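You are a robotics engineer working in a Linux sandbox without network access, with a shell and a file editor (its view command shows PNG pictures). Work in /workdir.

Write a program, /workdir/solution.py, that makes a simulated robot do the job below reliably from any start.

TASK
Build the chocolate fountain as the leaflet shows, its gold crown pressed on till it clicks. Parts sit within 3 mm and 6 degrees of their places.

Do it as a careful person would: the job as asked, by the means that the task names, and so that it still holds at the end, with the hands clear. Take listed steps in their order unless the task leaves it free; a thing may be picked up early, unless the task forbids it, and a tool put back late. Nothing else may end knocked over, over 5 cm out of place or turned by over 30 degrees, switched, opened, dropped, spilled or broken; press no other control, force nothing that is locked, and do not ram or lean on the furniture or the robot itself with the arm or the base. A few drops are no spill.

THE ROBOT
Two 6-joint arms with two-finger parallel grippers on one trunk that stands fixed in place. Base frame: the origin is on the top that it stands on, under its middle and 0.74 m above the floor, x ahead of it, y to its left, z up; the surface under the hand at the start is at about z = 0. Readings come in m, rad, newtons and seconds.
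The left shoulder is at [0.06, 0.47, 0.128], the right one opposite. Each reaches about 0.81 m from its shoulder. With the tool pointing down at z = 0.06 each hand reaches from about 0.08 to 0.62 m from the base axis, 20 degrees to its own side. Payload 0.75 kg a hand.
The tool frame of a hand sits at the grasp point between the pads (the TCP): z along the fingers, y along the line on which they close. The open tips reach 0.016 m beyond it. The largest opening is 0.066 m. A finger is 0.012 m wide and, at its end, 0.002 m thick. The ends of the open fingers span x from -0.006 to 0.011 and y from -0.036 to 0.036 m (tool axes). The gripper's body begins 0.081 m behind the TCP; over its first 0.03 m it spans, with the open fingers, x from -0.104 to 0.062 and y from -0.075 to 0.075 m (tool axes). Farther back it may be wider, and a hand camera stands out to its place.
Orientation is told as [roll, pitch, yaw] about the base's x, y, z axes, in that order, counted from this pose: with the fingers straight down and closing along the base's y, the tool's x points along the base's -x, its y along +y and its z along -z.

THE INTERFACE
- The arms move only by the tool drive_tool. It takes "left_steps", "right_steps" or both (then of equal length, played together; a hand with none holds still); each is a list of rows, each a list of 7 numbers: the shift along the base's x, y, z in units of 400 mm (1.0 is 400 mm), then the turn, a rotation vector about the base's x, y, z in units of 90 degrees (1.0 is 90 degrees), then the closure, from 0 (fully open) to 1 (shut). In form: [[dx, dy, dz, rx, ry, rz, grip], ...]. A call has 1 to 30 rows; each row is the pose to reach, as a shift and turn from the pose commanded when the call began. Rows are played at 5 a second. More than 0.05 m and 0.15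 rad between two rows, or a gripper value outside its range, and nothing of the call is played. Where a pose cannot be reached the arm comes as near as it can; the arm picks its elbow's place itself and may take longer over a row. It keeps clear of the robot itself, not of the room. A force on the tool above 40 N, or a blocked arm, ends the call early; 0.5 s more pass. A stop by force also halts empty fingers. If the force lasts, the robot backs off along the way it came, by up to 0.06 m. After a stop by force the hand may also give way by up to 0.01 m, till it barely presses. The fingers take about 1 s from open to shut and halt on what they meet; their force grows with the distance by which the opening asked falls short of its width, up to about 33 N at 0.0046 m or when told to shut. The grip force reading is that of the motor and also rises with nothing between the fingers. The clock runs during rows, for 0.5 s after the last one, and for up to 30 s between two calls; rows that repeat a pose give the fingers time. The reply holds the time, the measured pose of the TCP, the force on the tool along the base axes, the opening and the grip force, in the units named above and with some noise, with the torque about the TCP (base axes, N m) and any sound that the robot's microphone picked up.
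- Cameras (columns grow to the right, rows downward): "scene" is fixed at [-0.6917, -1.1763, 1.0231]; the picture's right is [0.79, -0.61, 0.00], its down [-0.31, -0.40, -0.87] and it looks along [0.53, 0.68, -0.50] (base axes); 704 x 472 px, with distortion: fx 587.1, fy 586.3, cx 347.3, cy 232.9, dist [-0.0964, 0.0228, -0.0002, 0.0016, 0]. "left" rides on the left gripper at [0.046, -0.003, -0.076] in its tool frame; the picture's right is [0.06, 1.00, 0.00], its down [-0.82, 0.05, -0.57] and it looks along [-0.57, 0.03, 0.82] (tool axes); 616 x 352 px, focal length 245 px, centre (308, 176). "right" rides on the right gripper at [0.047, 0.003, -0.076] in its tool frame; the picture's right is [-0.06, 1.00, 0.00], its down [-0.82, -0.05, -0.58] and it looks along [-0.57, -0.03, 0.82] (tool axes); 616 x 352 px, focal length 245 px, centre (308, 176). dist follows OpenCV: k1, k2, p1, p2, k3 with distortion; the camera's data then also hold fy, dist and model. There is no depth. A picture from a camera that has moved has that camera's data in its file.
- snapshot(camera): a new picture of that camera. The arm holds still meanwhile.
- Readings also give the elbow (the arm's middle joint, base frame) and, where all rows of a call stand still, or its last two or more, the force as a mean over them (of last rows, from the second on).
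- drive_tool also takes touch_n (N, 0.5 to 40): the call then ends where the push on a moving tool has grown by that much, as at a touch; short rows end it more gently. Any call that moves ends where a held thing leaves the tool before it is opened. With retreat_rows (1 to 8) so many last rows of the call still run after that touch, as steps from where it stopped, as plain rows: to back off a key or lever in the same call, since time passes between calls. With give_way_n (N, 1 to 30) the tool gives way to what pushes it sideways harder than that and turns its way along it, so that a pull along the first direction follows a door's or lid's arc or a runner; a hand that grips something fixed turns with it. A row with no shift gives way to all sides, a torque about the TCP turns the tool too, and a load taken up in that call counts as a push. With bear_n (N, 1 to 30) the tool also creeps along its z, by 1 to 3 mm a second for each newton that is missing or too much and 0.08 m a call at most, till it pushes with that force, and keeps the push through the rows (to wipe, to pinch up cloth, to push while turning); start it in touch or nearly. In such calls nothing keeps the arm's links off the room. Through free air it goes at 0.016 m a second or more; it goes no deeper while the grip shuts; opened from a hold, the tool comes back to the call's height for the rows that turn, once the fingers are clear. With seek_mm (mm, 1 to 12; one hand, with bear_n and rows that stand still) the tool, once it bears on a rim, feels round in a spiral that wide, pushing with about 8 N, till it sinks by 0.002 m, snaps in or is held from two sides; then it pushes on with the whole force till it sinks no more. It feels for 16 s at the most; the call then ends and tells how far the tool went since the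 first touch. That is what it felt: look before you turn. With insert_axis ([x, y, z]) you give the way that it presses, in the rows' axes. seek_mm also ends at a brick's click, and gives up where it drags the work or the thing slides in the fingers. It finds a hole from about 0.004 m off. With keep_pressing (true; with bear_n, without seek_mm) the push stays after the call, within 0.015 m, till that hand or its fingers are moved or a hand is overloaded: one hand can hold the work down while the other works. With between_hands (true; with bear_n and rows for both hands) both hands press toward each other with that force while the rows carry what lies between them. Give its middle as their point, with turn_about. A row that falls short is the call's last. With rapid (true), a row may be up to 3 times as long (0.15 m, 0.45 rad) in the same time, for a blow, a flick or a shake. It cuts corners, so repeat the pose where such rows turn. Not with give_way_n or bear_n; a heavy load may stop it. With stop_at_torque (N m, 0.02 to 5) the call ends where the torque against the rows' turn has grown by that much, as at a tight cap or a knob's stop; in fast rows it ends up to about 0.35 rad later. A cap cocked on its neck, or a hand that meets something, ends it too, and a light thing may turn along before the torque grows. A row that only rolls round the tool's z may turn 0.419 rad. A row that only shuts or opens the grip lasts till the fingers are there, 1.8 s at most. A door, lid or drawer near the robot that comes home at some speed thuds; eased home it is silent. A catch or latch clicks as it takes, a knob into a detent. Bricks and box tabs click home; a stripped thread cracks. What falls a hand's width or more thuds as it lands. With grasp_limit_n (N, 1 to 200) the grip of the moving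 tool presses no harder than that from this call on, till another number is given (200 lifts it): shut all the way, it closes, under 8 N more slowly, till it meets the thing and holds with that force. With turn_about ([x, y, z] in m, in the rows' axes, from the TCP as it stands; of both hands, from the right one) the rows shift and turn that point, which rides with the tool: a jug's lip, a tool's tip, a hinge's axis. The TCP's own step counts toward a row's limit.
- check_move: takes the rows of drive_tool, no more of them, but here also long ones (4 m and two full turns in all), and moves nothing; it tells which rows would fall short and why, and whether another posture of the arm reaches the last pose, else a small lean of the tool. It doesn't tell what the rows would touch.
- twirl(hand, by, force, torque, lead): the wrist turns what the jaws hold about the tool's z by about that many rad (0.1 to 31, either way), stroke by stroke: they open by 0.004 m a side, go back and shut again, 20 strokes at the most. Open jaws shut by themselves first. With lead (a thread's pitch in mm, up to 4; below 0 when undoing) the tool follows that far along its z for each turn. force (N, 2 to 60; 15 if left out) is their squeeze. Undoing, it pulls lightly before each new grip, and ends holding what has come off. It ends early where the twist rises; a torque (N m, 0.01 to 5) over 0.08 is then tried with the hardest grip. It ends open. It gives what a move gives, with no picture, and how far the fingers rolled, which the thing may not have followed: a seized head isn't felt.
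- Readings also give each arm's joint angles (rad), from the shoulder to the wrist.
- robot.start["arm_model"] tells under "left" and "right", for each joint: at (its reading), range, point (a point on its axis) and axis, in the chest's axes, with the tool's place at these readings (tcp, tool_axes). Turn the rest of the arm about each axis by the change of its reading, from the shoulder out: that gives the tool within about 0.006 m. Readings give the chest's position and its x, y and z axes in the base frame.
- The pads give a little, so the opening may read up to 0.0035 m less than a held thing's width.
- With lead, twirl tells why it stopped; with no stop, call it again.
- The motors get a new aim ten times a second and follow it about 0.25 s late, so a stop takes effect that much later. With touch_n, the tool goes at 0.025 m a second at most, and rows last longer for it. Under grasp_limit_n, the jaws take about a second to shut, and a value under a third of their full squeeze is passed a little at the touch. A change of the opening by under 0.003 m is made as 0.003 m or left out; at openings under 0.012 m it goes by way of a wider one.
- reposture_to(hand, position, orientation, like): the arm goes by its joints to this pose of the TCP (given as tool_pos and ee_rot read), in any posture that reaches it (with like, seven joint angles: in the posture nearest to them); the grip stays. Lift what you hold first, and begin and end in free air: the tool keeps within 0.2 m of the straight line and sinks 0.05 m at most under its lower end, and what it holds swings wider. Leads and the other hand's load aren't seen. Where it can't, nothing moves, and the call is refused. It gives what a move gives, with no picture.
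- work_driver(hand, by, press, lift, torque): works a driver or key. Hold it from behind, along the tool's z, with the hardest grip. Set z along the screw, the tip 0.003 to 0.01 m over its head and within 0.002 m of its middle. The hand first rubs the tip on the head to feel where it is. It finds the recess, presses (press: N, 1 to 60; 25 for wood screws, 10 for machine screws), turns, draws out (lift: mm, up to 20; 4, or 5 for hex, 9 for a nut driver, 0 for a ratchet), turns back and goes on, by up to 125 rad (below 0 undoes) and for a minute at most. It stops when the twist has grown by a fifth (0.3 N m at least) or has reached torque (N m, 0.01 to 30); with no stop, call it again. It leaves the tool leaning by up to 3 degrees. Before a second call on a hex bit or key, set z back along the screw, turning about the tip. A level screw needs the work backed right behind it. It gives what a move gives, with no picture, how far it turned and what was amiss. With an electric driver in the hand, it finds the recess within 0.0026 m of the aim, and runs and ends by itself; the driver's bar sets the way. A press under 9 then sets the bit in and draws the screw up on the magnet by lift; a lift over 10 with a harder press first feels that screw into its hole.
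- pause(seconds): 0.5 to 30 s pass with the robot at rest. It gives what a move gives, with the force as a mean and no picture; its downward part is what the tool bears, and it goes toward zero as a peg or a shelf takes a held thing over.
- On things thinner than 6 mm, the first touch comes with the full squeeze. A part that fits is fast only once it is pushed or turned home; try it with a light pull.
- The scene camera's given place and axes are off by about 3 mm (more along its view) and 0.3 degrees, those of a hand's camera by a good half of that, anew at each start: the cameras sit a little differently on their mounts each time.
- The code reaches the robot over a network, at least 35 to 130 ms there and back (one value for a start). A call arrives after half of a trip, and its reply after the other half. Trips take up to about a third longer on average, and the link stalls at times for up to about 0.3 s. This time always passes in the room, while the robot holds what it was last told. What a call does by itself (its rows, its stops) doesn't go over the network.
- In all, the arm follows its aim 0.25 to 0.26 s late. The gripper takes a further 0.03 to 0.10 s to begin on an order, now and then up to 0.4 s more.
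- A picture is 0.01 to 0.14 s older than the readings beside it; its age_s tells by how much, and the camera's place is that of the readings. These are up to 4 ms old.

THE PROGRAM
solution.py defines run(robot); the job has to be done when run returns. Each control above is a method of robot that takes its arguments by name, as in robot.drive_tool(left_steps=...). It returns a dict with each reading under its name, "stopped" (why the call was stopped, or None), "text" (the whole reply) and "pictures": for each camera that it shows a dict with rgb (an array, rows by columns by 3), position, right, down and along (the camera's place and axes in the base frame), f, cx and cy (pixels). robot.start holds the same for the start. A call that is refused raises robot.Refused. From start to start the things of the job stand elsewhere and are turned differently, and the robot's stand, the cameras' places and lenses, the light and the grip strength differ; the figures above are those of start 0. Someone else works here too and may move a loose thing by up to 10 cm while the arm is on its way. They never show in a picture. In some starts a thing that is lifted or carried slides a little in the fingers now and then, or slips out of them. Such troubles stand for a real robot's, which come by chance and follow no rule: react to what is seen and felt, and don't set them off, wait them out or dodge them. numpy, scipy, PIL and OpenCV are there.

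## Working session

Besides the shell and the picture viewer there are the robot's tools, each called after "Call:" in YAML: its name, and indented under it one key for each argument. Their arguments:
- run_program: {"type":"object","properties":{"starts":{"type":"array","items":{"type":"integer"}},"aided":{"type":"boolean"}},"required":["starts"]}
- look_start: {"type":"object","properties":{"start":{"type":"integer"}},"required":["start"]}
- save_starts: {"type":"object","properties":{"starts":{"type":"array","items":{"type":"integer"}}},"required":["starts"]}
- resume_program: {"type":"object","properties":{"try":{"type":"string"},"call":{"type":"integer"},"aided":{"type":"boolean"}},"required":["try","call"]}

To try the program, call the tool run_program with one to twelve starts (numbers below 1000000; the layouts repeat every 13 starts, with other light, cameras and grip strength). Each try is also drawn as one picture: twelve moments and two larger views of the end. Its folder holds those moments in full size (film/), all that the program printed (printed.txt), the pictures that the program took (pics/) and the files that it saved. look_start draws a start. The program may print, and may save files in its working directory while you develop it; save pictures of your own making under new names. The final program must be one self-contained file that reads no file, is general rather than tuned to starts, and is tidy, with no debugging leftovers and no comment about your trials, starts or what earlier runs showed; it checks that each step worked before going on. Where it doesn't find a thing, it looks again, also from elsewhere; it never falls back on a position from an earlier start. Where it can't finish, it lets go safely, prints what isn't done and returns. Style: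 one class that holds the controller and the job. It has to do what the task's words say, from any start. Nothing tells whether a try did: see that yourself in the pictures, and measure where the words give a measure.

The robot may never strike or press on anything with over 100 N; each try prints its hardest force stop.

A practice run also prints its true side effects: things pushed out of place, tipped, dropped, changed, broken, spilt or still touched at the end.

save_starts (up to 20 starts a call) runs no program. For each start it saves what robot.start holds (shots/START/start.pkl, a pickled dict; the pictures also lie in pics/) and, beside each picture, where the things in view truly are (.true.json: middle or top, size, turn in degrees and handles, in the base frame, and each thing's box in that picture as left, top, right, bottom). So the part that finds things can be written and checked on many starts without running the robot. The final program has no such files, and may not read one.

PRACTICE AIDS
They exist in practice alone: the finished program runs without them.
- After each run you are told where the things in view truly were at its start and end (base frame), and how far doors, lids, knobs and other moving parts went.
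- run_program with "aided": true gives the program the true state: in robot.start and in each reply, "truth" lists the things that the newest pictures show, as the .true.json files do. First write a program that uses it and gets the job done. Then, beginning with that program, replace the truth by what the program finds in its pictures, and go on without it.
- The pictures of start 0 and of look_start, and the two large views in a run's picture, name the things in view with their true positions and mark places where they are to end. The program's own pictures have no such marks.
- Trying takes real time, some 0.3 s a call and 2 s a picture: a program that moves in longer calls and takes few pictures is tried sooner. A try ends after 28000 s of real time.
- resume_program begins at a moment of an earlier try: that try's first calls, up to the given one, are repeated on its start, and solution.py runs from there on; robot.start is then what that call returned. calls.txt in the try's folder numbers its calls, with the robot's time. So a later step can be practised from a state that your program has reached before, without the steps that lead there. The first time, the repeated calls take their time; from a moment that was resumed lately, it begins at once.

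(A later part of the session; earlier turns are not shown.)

View /workdir/tmp/s.png

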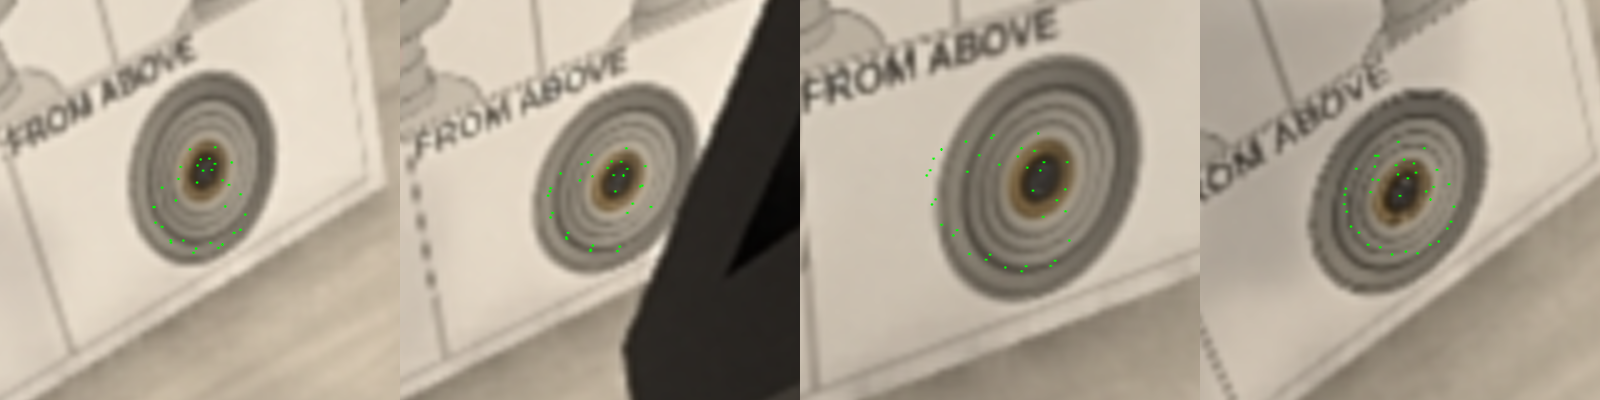

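```bash
cd /workdir && wc -l dev/src/*.py && cat dev/src/a_geom.py dev/src/b_shapes.py
```

```text
  217 dev/src/a_geom.py
  154 dev/src/b_shapes.py
  193 dev/src/c_vision.py
   41 dev/src/d_plan.py
  262 dev/src/e_state.py
  205 dev/src/f_move.py
  181 dev/src/g_find.py
  129 dev/src/h_pick.py
  151 dev/src/i_place.py
   79 dev/src/j_job.py
 1612 total
"""Builds the chocolate fountain: basin, auger, column, three tiers, crown and guide go onto the base.

One Kalman filter holds the arms' unknown errors and the poses of all things. It is fed by fitting
the things' outlines to the hand cameras' pictures. One hand carries a part while the other watches.
Lengths are in metres, except in the tables of shapes and grips, which are in millimetres.
"""
import itertools
from contextlib import contextmanager
from types import SimpleNamespace as Record

import cv2
import numpy as np
from scipy.spatial import ConvexHull
from scipy.spatial.transform import Rotation

MM = 1e-3
DEG = np.pi / 180
UP = np.array([0.0, 0.0, 1.0])
FINGERS_DOWN = np.diag([-1.0, 1.0, -1.0])


# ---------------------------------------------------------------- poses (4 x 4, also in batches)

def about(axis, angle):
    """Rotation about the y (1) or z (2) axis."""
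    angle = np.asarray(angle, float)
    i, j = (axis + 1) % 3, (axis + 2) % 3
    R = np.zeros(angle.shape + (3, 3))
    R[..., axis, axis] = 1
    R[..., i, i] = R[..., j, j] = np.cos(angle)
    R[..., j, i] = np.sin(angle)
    R[..., i, j] = -R[..., j, i]
    return R


def rotation(vector):
    return cv2.Rodrigues(np.array(vector, float))[0]


def rotation_vector(R):
    return Rotation.from_matrix(R).as_rotvec()


def attitude(yaw, tilt):
    """Tool axes with level jaws and the fingers leaning from the vertical by tilt, toward yaw."""
    return about(2, yaw) @ about(1, -np.asarray(tilt)) @ FINGERS_DOWN


def pose(place, R=np.eye(3)):
    place = np.asarray(place, float)
    T = np.zeros(np.broadcast_shapes(place.shape[:-1], R.shape[:-2]) + (4, 4))
    T[..., :3, :3], T[..., :3, 3], T[..., 3, 3] = R, place, 1
    return T


def inverse(T):
    return pose(-T[:3, 3] @ T[:3, :3], T[:3, :3].T)


def carry(T, points):
    return points @ np.swapaxes(T[..., :3, :3], -1, -2) + T[..., None, :3, 3]


def shifted(T, step):
    return pose(T[..., :3, 3] + step, T[..., :3, :3])


def backed(T, distance):
    """Tool poses drawn back along the fingers."""
    return shifted(T, -distance * T[..., :3, 2])


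def motion(twist, centre):
    """The pose change that shifts by twist[:3] and turns by twist[3:] about centre."""
    R = rotation(twist[3:])
    return pose(centre + twist[:3] - R @ centre, R)


def twist_between(start, end, centre):
    change = end @ inverse(start)
    return np.r_[carry(change, centre[None])[0] - centre, rotation_vector(change[:3, :3])]


def twist_basis(centre, axes=np.eye(3)):
    """Columns: the twists about the origin of unit shifts along, and turns about, axes at centre."""
    return np.block([[axes, np.cross(centre, axes.T).T], [np.zeros((3, 3)), axes]])


def tilt_of(T):
    return np.arccos(np.clip(T[2, 2], -1, 1))


def yaw_of(vector):
    return np.arctan2(vector[..., 1], vector[..., 0])


def wrap(angle, period=2 * np.pi):
    return (angle + period / 2) % period - period / 2


def unit(vectors):
    return vectors / (np.linalg.norm(vectors, axis=-1, keepdims=True) + 1e-12)


# ---------------------------------------------------------------- the arms

HANDS = ("left", "right")
OTHER = {"left": "right", "right": "left"}
SIDE = {"left": 1, "right": -1}
SHOULDER = {hand: np.array([0.06, 0.47 * SIDE[hand], 0.128]) for hand in HANDS}
UPPER_ARM, FOREARM, WRIST_TO_TOOL = np.array([0.0595, 0.0, 0.3]), 0.3, 0.1998
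JOINT_LOW = np.array([-3.054, -1.815, 0.035, -3.054, -1.833, -3.054])
JOINT_HIGH = np.array([3.054, 1.222, 3.107, 3.054, 2.199, 3.054])
LINK_WEIGHTS = (7.8, 7.8, 8.8)
OPENING = 0.066


def chain(hand, q):
    """The tool's pose, and each joint's origin and axis, at the joint angles q."""
    sense = -SIDE[hand]
    turret = about(2, sense * q[..., 0])
    upper = turret @ about(1, q[..., 1])
    fore = upper @ about(1, q[..., 2])
    fork = fore @ about(2, sense * q[..., 3])
    tool = fork @ about(1, q[..., 4]) @ about(2, sense * q[..., 5])
    elbow = SHOULDER[hand] + upper @ UPPER_ARM
    wrist = elbow + FOREARM * fore[..., 2]
    shoulder = np.broadcast_to(SHOULDER[hand], elbow.shape)
    origins = np.stack([shoulder, shoulder, elbow, wrist, wrist, wrist], -2)
    axes = np.stack([sense * turret[..., 2], turret[..., 1], turret[..., 1],
                     sense * fore[..., 2], fork[..., 1], sense * tool[..., 2]], -2)
    return pose(wrist + WRIST_TO_TOOL * tool[..., 2], tool), origins, axes


def joint_angles(hand, T):
    """Joint angles for tool poses, the wrist always bent to the same side; NaN out of reach."""
    sense, R = -SIDE[hand], T[..., :3, :3]
    wrist = T[..., :3, 3] - WRIST_TO_TOOL * R[..., 2] - SHOULDER[hand]
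    upper, crank = np.linalg.norm(UPPER_ARM), np.arctan2(UPPER_ARM[0], UPPER_ARM[2])
    cosine = ((wrist ** 2).sum(-1) - upper ** 2 - FOREARM ** 2) / (2 * upper * FOREARM)
    fold = np.arccos(np.where(np.abs(cosine) < 1, cosine, np.nan))
    heading = np.arctan2(wrist[..., 1], wrist[..., 0])
    lean = (np.arctan2(np.hypot(wrist[..., 0], wrist[..., 1]), wrist[..., 2])
            - np.arctan2(FOREARM * np.sin(fold), upper + FOREARM * cosine) - crank)
    M = np.swapaxes(about(2, heading) @ about(1, lean + fold + crank), -1, -2) @ R
    return np.stack([sense * heading, lean, fold + crank,
                     sense * np.arctan2(M[..., 1, 2], M[..., 0, 2]), np.arccos(np.clip(M[..., 2, 2], -1, 1)),
                     sense * np.arctan2(M[..., 2, 1], -M[..., 2, 0])], -1)


def gravity_torques(hand, q):
    """Torque on joints 1 to 4 from the arm's own weight, and from one newton in the jaws."""
    tool, origins, axes = chain(hand, q)

    def lever(point):
        return (np.cross(point - origins, -UP) * axes).sum(1)[1:5]

    centres = (origins[1:3].mean(0), origins[2:4].mean(0), tool[:3, 3] - 0.11 * tool[:3, 2])
    borne = ([1, 0, 0, 0], [1, 1, 0, 0], [1, 1, 1, 1])
    own = sum(weight * lever(centre) * by for weight, centre, by in zip(LINK_WEIGHTS, centres, borne))
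    return own, lever(tool[:3, 3])


def half_spaces(corners):
    return np.unique(ConvexHull(corners).equations.round(6), axis=0)


def hand_hulls(gap):
    """Convex pieces of a hand, as corners in the tool's frame."""
    tip = [(x, y, 14) for x in (-3, 10) for y in (0, 2)] + [
        (-11, 0, -50), (-26, 27, -50), (23, 0, -50), (23, 27, -50)]
    knee = [(x, y, z) for x, z in ((-11, -50), (30, -51), (15, -66), (17, -81), (-17, -81)) for y in (0, 26)]
    fingers = [(np.array(piece) * MM + [0, gap / 2, 0]) * [1, side, 1]
               for piece in (tip, knee) for side in (1, -1)]
    boxes = (((-30, 30), (-75, 75), (-115, -81)), ((-104, 64), (-28, 28), (-140, -81)),
             ((-40, 40), (-40, 40), (-230, -115)))
    return fingers + [np.array(list(itertools.product(*box))) * MM for box in boxes]


def finger_balls(gap):
    """Rows of x, y, z and radius in the tool's frame."""
    balls = []
    for t in np.linspace(0, 1, 7):
        radius = 2 + 12 * t
        for x, side in itertools.product((-2 - 10 * t, 9 + 7 * t), (1, -1)):
            balls.append((x, side * (gap / 2 / MM + radius), 13 - 75 * t, radius))
    return np.array(balls) * MM


PALM_BALLS = MM * np.array(
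    [(x, y, -96, 15) for x in (-15, 0, 15) for y in np.linspace(-60, 60, 7)]
    + [(x, y, -98, 17) for x in np.linspace(-87, 45, 8) for y in (-14, 14)]
    + [(46, 0, -78, 16), (-78, 0, -125, 28), (-40, 0, -125, 30), (35, 0, -120, 27)]
    + [(0, 0, z, 42) for z in (-130, -165, -200)])


def arm_balls(hand, q, gap):
    """The fingers, the palm, the forearm and the upper arm, each as balls in the arm's frame."""
    tool, origins, _ = chain(hand, q)
    share = np.linspace(0, 1, 7)[:, None]

    def with_radius(centres, radius):
        return np.concatenate([centres, np.broadcast_to(radius, centres.shape[:-1])[..., None]], -1)

    def link(a, b):
        return with_radius(origins[..., a:a + 1, :] * (1 - share) + origins[..., b:b + 1, :] * share, 0.04)

    fingers, palm = (with_radius(carry(tool, b[:, :3]), b[:, 3]) for b in (finger_balls(gap), PALM_BALLS))
    return fingers, palm, link(2, 3), link(1, 2)


def ball_gap(a, b):
    """The least distance between each set of balls in a and the balls b."""
    apart = (a[..., :3] ** 2).sum(-1)[..., None] + (b[:, :3] ** 2).sum(1) - 2 * a[..., :3] @ b[:, :3].T
    return (np.sqrt(np.maximum(apart, 0)) - a[..., 3:] - b[:, 3]).min((-1, -2))


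# ---------------------------------------------------------------- the things

SHARP, ROUND, UNSEEN = 1, 0, -1
FIELD_REACH = 120


def turned(profile, tint=None, probes=(), helix=None, solid=None):
    """A turned thing. profile: radius, height and kind of edge, counter-clockwise round its section.

    probes are rings that show the colour tint; solid is the section that hides and blocks, if other.
    """
    rows = np.array(profile + profile[:1], float)
    section = rows[:, :2] if solid is None else np.array(solid + solid[:1], float)
    r, z = rows[:, 0] * MM, rows[:, 1] * MM
    normals = unit(np.c_[np.diff(z), -np.diff(r)])
    radius, height = section.max(0)
    field = np.ones((int(height) + 2 * FIELD_REACH, int(radius) + FIELD_REACH), np.uint8)
    cv2.fillPoly(field, [np.round(section + [0, FIELD_REACH]).astype(np.int32)], 0)
    return Record(r=r, z=z, kind=rows[:, 2], normals=normals, section=section * MM, radius=radius * MM,
                  height=height * MM, tint=tint, probes=np.array(probes) * MM, helix=helix, clarity=0.7 if helix else 1,
                  field=cv2.distanceTransform(field, cv2.DIST_L2, cv2.DIST_MASK_PRECISE) * MM)


def tier(radius, height, bore):
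    collar, shoulder = bore + 3, height - 11
    dome = [(radius + (collar - radius) * t,
             0.6 + (shoulder - 0.6) * t * (1 + (1 - t) * (1.35 + 0.95 * (1 - 2 * t))), ROUND)
            for t in (0, 0.08, 0.18, 0.3, 0.45, 0.6, 0.8)]
    return turned([(radius - 2, 0, UNSEEN), (radius, 0, SHARP)] + dome + [
        (collar, shoulder, SHARP), (collar, height, SHARP), (bore, height, SHARP), (bore, height - 13.4, SHARP),
        (collar, height - 13.5, UNSEEN), (0.75 * radius, 0.55 * shoulder, UNSEEN)])


SHAPES = {
    "base": turned([(0, 0.5, UNSEEN), (77.8, 0.5, SHARP), (77.9, 12, ROUND), (76.4, 35, ROUND), (72.4, 63.4, ROUND),
                    (69.2, 69.4, ROUND), (62.3, 70, SHARP), (7.9, 70, SHARP), (7.9, 100.4, ROUND),
                    (6.5, 102, UNSEEN), (4.5, 102, UNSEEN), (4.5, 115, UNSEEN), (0, 115, UNSEEN)],
                   "red", [(68, 69)]),
    "basin": turned([(8.2, 0, UNSEEN), (68.7, 0, SHARP), (89, 31.8, ROUND), (90.9, 32.8, SHARP), (90.9, 35, SHARP),
                     (85.3, 35, SHARP), (69, 6.2, SHARP), (65, 4, UNSEEN), (15.5, 4, SHARP),
                     (15.5, 28.3, ROUND), (13.8, 30, SHARP), (8.2, 30, SHARP)]),
    "holder": turned([(0, 0, UNSEEN), (35.8, 0, SHARP), (35.8, 7.6, SHARP), (8, 7.7, UNSEEN), (8, 20, UNSEEN),
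                      (0, 20, UNSEEN)], "dark", [(27, 7.6)]),
    "auger": turned([(0, 0, UNSEEN), (13.6, 0, SHARP), (13.6, 17.5, SHARP), (6.9, 17.6, UNSEEN), (6.9, 120, SHARP),
                     (3, 120, ROUND), (3, 142, ROUND), (1.5, 145, ROUND), (0, 145, UNSEEN)],
                    helix=(13.5 * MM, 14 * MM, 6.75, (115 * MM, 117 * MM)),
                    solid=[(0, 0), (13.5, 0), (13.5, 117), (7, 117), (7, 120), (3, 120), (3, 145), (0, 145)]),
    "column": turned([(15.8, 0, UNSEEN), (26.45, 0, SHARP), (26.45, 58, SHARP), (23.95, 58, SHARP),
                      (23.95, 93, SHARP), (21.45, 93, SHARP), (21.45, 125, SHARP), (18.95, 125, SHARP),
                      (18.95, 155, SHARP), (15.8, 155, SHARP)]),
    "large tier": tier(67.4, 34, 24.4),
    "medium tier": tier(54.6, 31, 21.9),
    "small tier": tier(42.7, 28, 19.4),
    "crown": turned([(19.5, 0, UNSEEN), (23, 0, SHARP), (23, 16, ROUND), (29, 26, SHARP), (26, 26, SHARP),
                     (20, 16, ROUND), (20, 15, SHARP), (16, 15, SHARP), (16, 10, SHARP), (19.5, 10, UNSEEN)],
                    "gold", [(24, 23)]),
    "guide": turned([(3.4, 0, UNSEEN), (13.8, 0, SHARP), (13.8, 7.8, UNSEEN), (18.5, 7.8, SHARP),
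                     (18.5, 10.8, SHARP), (10, 10.8, ROUND), (10, 34, SHARP), (3.4, 34, SHARP)],
                    "dark", [(14, 10.8), (6, 34)]),
}
LABEL_RADIUS, LABEL_HEIGHTS, LABEL_SPAN = 76.4 * MM, (31 * MM, 36 * MM, 41 * MM), 60
LEAFLET_FACE = np.array([(-96, -210, 0), (-96, 210, 0), (39, 210, 265), (39, -210, 265)]) * MM
LEAFLET_HULL = half_spaces(np.vstack([LEAFLET_FACE, LEAFLET_FACE[:2] * [-1, 1, 1]]))
MAST_FOOT = turned([(0, 0, UNSEEN), (55, 0, UNSEEN), (55, 600, UNSEEN), (0, 600, UNSEEN)])
ARM_FOOT = turned([(0, 0, UNSEEN), (105, 0, UNSEEN), (105, 25, UNSEEN), (70, 25, UNSEEN), (70, 150, UNSEEN),
                   (0, 150, UNSEEN)])
FIXTURES = [(MAST_FOOT, pose([0, 0, 0]))] + [(ARM_FOOT, pose(SHOULDER[hand] * [1, 1, 0])) for hand in HANDS]


def distance_to(shape, T, points):
    """Distance of points from a turned thing at T, cut off at about FIELD_REACH."""
    local = (points - T[:3, 3]) @ T[:3, :3] / MM
    rows, columns = shape.field.shape
    row = np.clip(local[..., 2] + FIELD_REACH + 0.5, 0, rows - 1).astype(int)
    column = np.minimum(np.hypot(local[..., 0], local[..., 1]) + 0.5, columns - 1).astype(int)
    return shape.field[row, column]


def ring(radius, height, angles):
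    return np.c_[radius * np.cos(angles), radius * np.sin(angles), np.broadcast_to(height, angles.shape)]


def surface_balls(shape):
    """Small balls that cover a turned thing."""
    corners, angles = shape.section, np.arange(12) * np.pi / 6
    stops = [a + (b - a) * t for a, b in zip(corners, corners[1:])
             for t in np.arange(0, 1, 0.03 / np.linalg.norm(b - a))]
    points = np.vstack([ring(r, z, angles) for r, z in stops])
    return np.c_[points, np.full(len(points), 0.04 * shape.radius)]


def hidden_by_turned(section, points, eye, skin=0.25 * MM, start=1.2 * MM):
    """Which points a turned solid hides from the eye; both are given in its frame."""
    ray = eye - points
    length = np.linalg.norm(ray, axis=1, keepdims=True)
    (x, y, z), (dx, dy, dz) = points.T[..., None], (ray / length).T[..., None]
    step = np.diff(section, axis=0)
    inward = skin * unit(np.c_[-step[:, 1], step[:, 0]])
    (r0, z0), (r1, z1) = (section[:-1] + inward).T, (section[1:] + inward).T
    flat = np.abs(z1 - z0) < 1e-6
    with np.errstate(all="ignore"):
        t = (z0 - z) / dz
        r = np.hypot(x + t * dx, y + t * dy)
        hit = flat & (t > start) & (t < length) & (np.abs(r - (r0 + r1) / 2) < np.abs(r1 - r0) / 2 - skin)
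        slope = (r1 - r0) / (z1 - z0)
        here = r0 + slope * (z - z0)
        a, b = dx * dx + dy * dy - (slope * dz) ** 2, x * dx + y * dy - here * slope * dz
        root = np.sqrt(b * b - a * (x * x + y * y - here * here))
        for t in ((root - b) / a, (-root - b) / a):
            hit |= ~flat & (t > start) & (t < length) & ((z + t * dz - z0) * (z + t * dz - z1) < 0)
    return hit.any(1)


def hidden_by_hull(planes, points):
    """Which points a convex solid hides from an eye at the origin."""
    along = points @ planes[:, :3].T
    with np.errstate(all="ignore"):
        t = -planes[:, 3] / along
    return np.where(along < 0, t, 0).max(1).clip(0) < np.where(along > 0, t, 1).min(1).clip(None, 1)


def outline(shape, eye, spacing):
    """Points and tangents of the edges that a turned thing shows to the eye, all in its frame."""
    r, z, (nr, nz) = shape.r, shape.z, shape.normals.T
    away, bearing = np.hypot(eye[0], eye[1]), np.arctan2(eye[1], eye[0])
    points, tangents = [], []
    for i in range(len(nr)):
        if r[i] > 0 and shape.kind[i] != UNSEEN:
            angles = np.linspace(0, 2 * np.pi, max(12, int(2 * np.pi * r[i] / spacing)), endpoint=False)
            before, after = (nr[j] * (away * np.cos(angles - bearing) - r[i]) + nz[j] * (eye[2] - z[i]) > 0
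                             for j in (i - 1, i))
            angles = angles[before | after if shape.kind[i] == SHARP else before ^ after]
            points.append(ring(r[i], z[i], angles))
            tangents.append(ring(1, 0, angles + np.pi / 2))
        if nr[i] > 0.05 and max(shape.kind[i:i + 2]) != UNSEEN:
            cosine = (nr[i] * r[i] - nz[i] * (eye[2] - z[i])) / (nr[i] * away + 1e-12)
            if abs(cosine) < 1:
                count = max(1, int(np.hypot(r[i + 1] - r[i], z[i + 1] - z[i]) / spacing))
                t = np.tile((np.arange(count) + 0.5) / count, 2)
                angles = bearing + np.repeat([1, -1], count) * np.arccos(cosine)
                points.append(ring(r[i] + (r[i + 1] - r[i]) * t, z[i] + (z[i + 1] - z[i]) * t, angles))
                tangents.append(ring(-nz[i], nr[i], angles))
    if shape.helix:
        radius, pitch, turns, tops = shape.helix
        angles = -np.arange(0, 2 * np.pi * turns, spacing / radius)
        angles = angles[away * np.cos(angles - bearing) > radius]
        for top in tops:
            points.append(ring(radius, top + pitch * angles / (2 * np.pi), angles))
            tangents.append(unit(ring(radius, pitch / (2 * np.pi), angles + np.pi / 2)))
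    points, tangents = np.vstack(points), np.vstack(tangents)
    seen = ~hidden_by_turned(np.c_[r, z], points, eye)
    return points[seen], tangents[seen]
```

```bash
cd /workdir && cat dev/src/c_vision.py
```

```text
# ---------------------------------------------------------------- pictures (all in the camera's frame)

EDGE_NOISE = 0.6


def develop(picture):
    """A picture with its lens and a map of its edges' directions, as doubled angles."""
    image = cv2.GaussianBlur(picture["rgb"].astype(np.float32), (0, 0), 0.6)
    gx, gy = (cv2.Sobel(image, cv2.CV_32F, *order) / 8 for order in ((1, 0), (0, 1)))
    xx, yy, xy = (gx * gx).mean(2), (gy * gy).mean(2), (gx * gy).mean(2)
    directions = np.dstack([xx - yy, 2 * xy]) / (xx + yy + 25)[..., None]
    return Record(image=image, directions=directions, f=picture["f"], size=np.array(image.shape[1::-1]),
                  centre=np.array([picture["cx"], picture["cy"]]) - 0.5)


def project(view, points):
    return points[..., :2] / np.maximum(points[..., 2:], 1e-3) * view.f + view.centre


def in_picture(view, points, border=4):
    pixels = project(view, points)
    return (points[..., 2] > 0.015) & ((pixels > border) & (pixels < view.size - 1 - border)).all(-1)


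def edge_normals(points, tangents):
    along = unit(tangents[..., :2] * points[..., 2:] - points[..., :2] * tangents[..., 2:])
    return np.stack([-along[..., 1], along[..., 0]], -1)


def nearest_edges(view, pixels, normals, reach):
    """For each pixel, the offset along its normal to the likeliest edge, and that edge's weight."""
    t = np.arange(-reach - 1, reach + 1.01, 0.5)
    line = pixels[:, None] + normals[:, None] * t[:, None]
    sideways = np.c_[-normals[:, 1], normals[:, 0]][:, None]
    colours = sum(cv2.remap(view.image, (line + k * sideways).astype(np.float32), None, cv2.INTER_CUBIC,
                            borderMode=cv2.BORDER_REPLICATE) for k in (-1, 0, 1)) / 3
    slope = np.sqrt(((colours[:, 2:] - colours[:, :-2]) ** 2).mean(2))
    a, b, c, t = slope[:, :-2], slope[:, 1:-1], slope[:, 2:], t[2:-2]
    peak = (b >= a) & (b > c) & (b > 2.5)
    best = np.arange(len(pixels)), (peak * b / (b + 8) * np.exp(-0.5 * (t / (0.8 * reach)) ** 2)).argmax(1)
    a, b, c = a[best], b[best], c[best]
    return t[best[1]] + 0.25 * (a - c) / np.minimum(a - 2 * b + c, -1e-6) * peak[best], \
        peak[best] * b * b / (b * b + 36)


def pixel_slopes(view, points, normals, centre):
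    """How far each point moves along its normal, in pixels, for a twist about centre."""
    depth = points[:, 2:]
    slope = np.c_[normals, -(normals * points[:, :2]).sum(1, keepdims=True) / depth] * view.f / depth
    return np.c_[slope, np.cross(points - centre, slope)]


def refine(view, points, tangents, centre, prior, twist, reaches):
    """Moves edge points onto the picture's edges. prior is the twist's information matrix."""
    for reach in reaches:
        T = motion(twist, centre)
        moved = carry(T, points)
        normals = edge_normals(moved, tangents @ T[:3, :3].T)
        offsets, strength = nearest_edges(view, project(view, moved), normals, reach)
        slopes, step = pixel_slopes(view, moved, normals, centre + twist[:3]), np.zeros(6)
        for _ in range(4):
            misses = offsets - slopes @ step
            weights = strength / (1 + (misses / (0.3 * reach)) ** 2) / EDGE_NOISE ** 2
            information = slopes.T @ (slopes * weights[:, None])
            step = np.linalg.solve(information + prior, slopes.T @ (weights * offsets) - prior @ twist)
        twist = twist + step
    found, surprise = (strength * (np.abs(offsets - slopes @ step) < 0.7)).mean(), twist @ prior @ twist
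    return Record(twist=twist, information=information, score=found - 0.004 * surprise, surprise=surprise)


def shape_changes(slopes, spread, most=200):
    """Twists that cover the covariance spread, so close together that edges move by few pixels between them."""
    values, vectors = np.linalg.eigh(spread)
    root = vectors * np.sqrt(np.maximum(values, 0))
    _, blurs, mixes = np.linalg.svd(slopes @ root / np.sqrt(len(slopes)), full_matrices=False)
    step = 1.6
    while np.prod(2 * np.floor(2.5 * blurs / step) + 1) > most:
        step *= 1.1
    stops = np.array(list(itertools.product(*(np.arange(-count, count + 1) * step / max(blur, 0.1)
                                              for blur, count in zip(blurs, np.floor(2.5 * blurs / step))))))
    return stops[np.linalg.norm(stops, axis=1) < 2.8] @ mixes @ root.T


def likely_twists(view, points, tangents, centre, spread, keep=5):
    """Twists within the covariance spread at which the points lie on many edges of their direction.

    A swing about the camera only shifts the picture, so all swings are tried at once with a template.
    """
    sway = pixel_slopes(view, np.array([centre, centre]), np.eye(2), centre)
    swing = twist_basis(-centre)[:, 3:5]
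    swing = swing @ np.linalg.inv(sway @ swing)
    sway_spread, rest = sway @ spread @ sway.T + 0.25 * np.eye(2), np.eye(6) - swing @ sway
    reach = int(min(90, 3 + 3.5 * np.sqrt(np.diag(sway_spread).max())))
    border = reach + 60
    field = cv2.copyMakeBorder(cv2.GaussianBlur(view.directions, (0, 0), 1.2), *[border] * 4, cv2.BORDER_CONSTANT)
    shifts = np.dstack(np.meshgrid(*[np.arange(-reach, reach + 1)] * 2))
    penalty = 0.002 * ((shifts @ np.linalg.inv(sway_spread)) * shifts).sum(2)
    found = []
    for twist in shape_changes(pixel_slopes(view, points, edge_normals(points, tangents), centre), rest @ spread @ rest.T):
        T = motion(twist, centre)
        moved = carry(T, points)
        nx, ny = edge_normals(moved, tangents @ T[:3, :3].T).T
        pixels = np.clip(np.round(project(view, moved)), -59, view.size + 58).astype(int)
        low, high = pixels.min(0), pixels.max(0)
        template = np.zeros((*(high - low + 1)[::-1], 2), np.float32)
        np.add.at(template, tuple((pixels - low).T[::-1]), np.c_[nx * nx - ny * ny, 2 * nx * ny])
        (left, top), (right, bottom) = low + border - reach, high + border + reach + 1
        fit = cv2.matchTemplate(field[top:bottom, left:right], template, cv2.TM_CCORR) / len(points) - penalty
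        for _ in range(2):
            best = np.unravel_index(fit.argmax(), fit.shape)
            found.append((fit[best], twist, shifts[best]))
            fit[np.abs(shifts - shifts[best]).max(2) < 4] = -1
    twists = []
    for _, twist, shift in sorted(found, key=lambda entry: -entry[0])[:keep]:
        wanted = project(view, centre + twist[:3]) + shift
        for _ in range(3):
            twist = twist + swing @ (wanted - project(view, centre + twist[:3]))
        twists.append(twist)
    return twists


def tint_map(view, tint):
    red, green, blue = np.moveaxis(view.image, 2, 0)
    if tint == "red":
        return (red > 1.8 * green) & (red > 1.6 * blue) & (red > 45)
    if tint == "gold":
        return (red > 1.9 * blue) & (green > 1.5 * blue) & (green > 0.55 * red) & (red > 45)
    return view.image.max(2) < 0.45 * np.percentile(green, 85)


def read_map(view, layer, points):
    """A map's values where the points show, and whether they do."""
    seen = in_picture(view, points)
    column, row = np.moveaxis(np.where(seen[..., None], project(view, points) + 0.5, 0).astype(int), -1, 0)
    return layer[row, column], seen & view.free[row, column]


def edge_support(view, points, tangents):
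    """For each set of edge points: the mean agreement with the picture, times the share seen; and that share."""
    directions, seen = read_map(view, view.soft, points)
    nx, ny = np.moveaxis(edge_normals(points, tangents), -1, 0)
    agreement = directions[..., 0] * (nx * nx - ny * ny) + directions[..., 1] * 2 * nx * ny
    return (agreement * seen).mean(-1), seen.mean(-1)


def turned_support(view, shape, places, count):
    """edge_support for a turned thing upright at each of the places, lessened where its colour is missing."""
    eye, to_camera = view.camera[:3, 3] - places, inverse(view.camera).astype(np.float32)
    away = np.hypot(eye[:, 0], eye[:, 1])
    support, share = np.zeros((2, len(places)))
    showing = in_picture(view, carry(to_camera, places + UP * shape.height / 2), -30) & (away < 0.5)
    band = np.where(showing, away // 0.03, -1)
    tint = tint_map(view, shape.tint) if shape.tint else None
    for index in (np.flatnonzero(band == b) for b in np.unique(band[showing])):
        points, tangents = outline(shape, np.array([away[index].mean(), 0, eye[0, 2]]), shape.radius / 12)
        chosen = np.linspace(0, len(points) - 1, count).astype(int)
        T = to_camera @ pose(places[index], about(2, np.arctan2(eye[index, 1], eye[index, 0]))).astype(np.float32)
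        support[index], share[index] = edge_support(
            view, carry(T, points[chosen].astype(np.float32)),
            tangents[chosen].astype(np.float32) @ np.swapaxes(T[:, :3, :3], 1, 2))
        if shape.tint:
            probes = np.vstack([ring(r, z, np.arange(8) * np.pi / 4) for r, z in shape.probes])
            tinted, seen = read_map(view, tint, carry(T, probes))
            support[index] *= np.minimum(1, 1.6 * (tinted & seen).sum(1) / np.maximum(seen.sum(1), 1))
    return support, share


def leaflet_support(view, places, yaw):
    sides = np.roll(LEAFLET_FACE, -1, 0) - LEAFLET_FACE
    points = (LEAFLET_FACE + sides * np.linspace(0.02, 0.98, 16)[:, None, None]).reshape(-1, 3)
    T = inverse(view.camera) @ pose(places, about(2, yaw))
    return edge_support(view, carry(T, points), np.tile(unit(sides), (16, 1)) @ T[0, :3, :3].T)


def grid(xs, ys, step, height=0.0):
    x, y = np.meshgrid(np.arange(*xs, step), np.arange(*ys, step))
    return np.c_[x.ravel(), y.ravel(), np.full(x.size, height)]


def likely_places(views, shape, places, most=8):
    """Scores and places at which a turned thing best explains the pictures."""
    support, share = np.sum([turned_support(view, shape, places, 48) for view in views], axis=0)
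    score, peaks = support / (share + 0.5), []
    for _ in range(most):
        peaks.append(places[score.argmax()])
        score[np.linalg.norm(places - peaks[-1], axis=1) < 0.015] = -1
    around = np.array(peaks)[:, None] + grid((-4.5 * MM, 5 * MM), (-4.5 * MM, 5 * MM), 1.5 * MM)
    support, share = np.stack([turned_support(view, shape, around.reshape(-1, 3), 120) for view in views],
                              axis=1).reshape(2, len(views), most, -1)
    scores = support.max(2).sum(0) / (share.mean(2).sum(0) + 0.4)
    return list(zip(scores, around[np.arange(most), support.sum(0).argmax(1)]))
```

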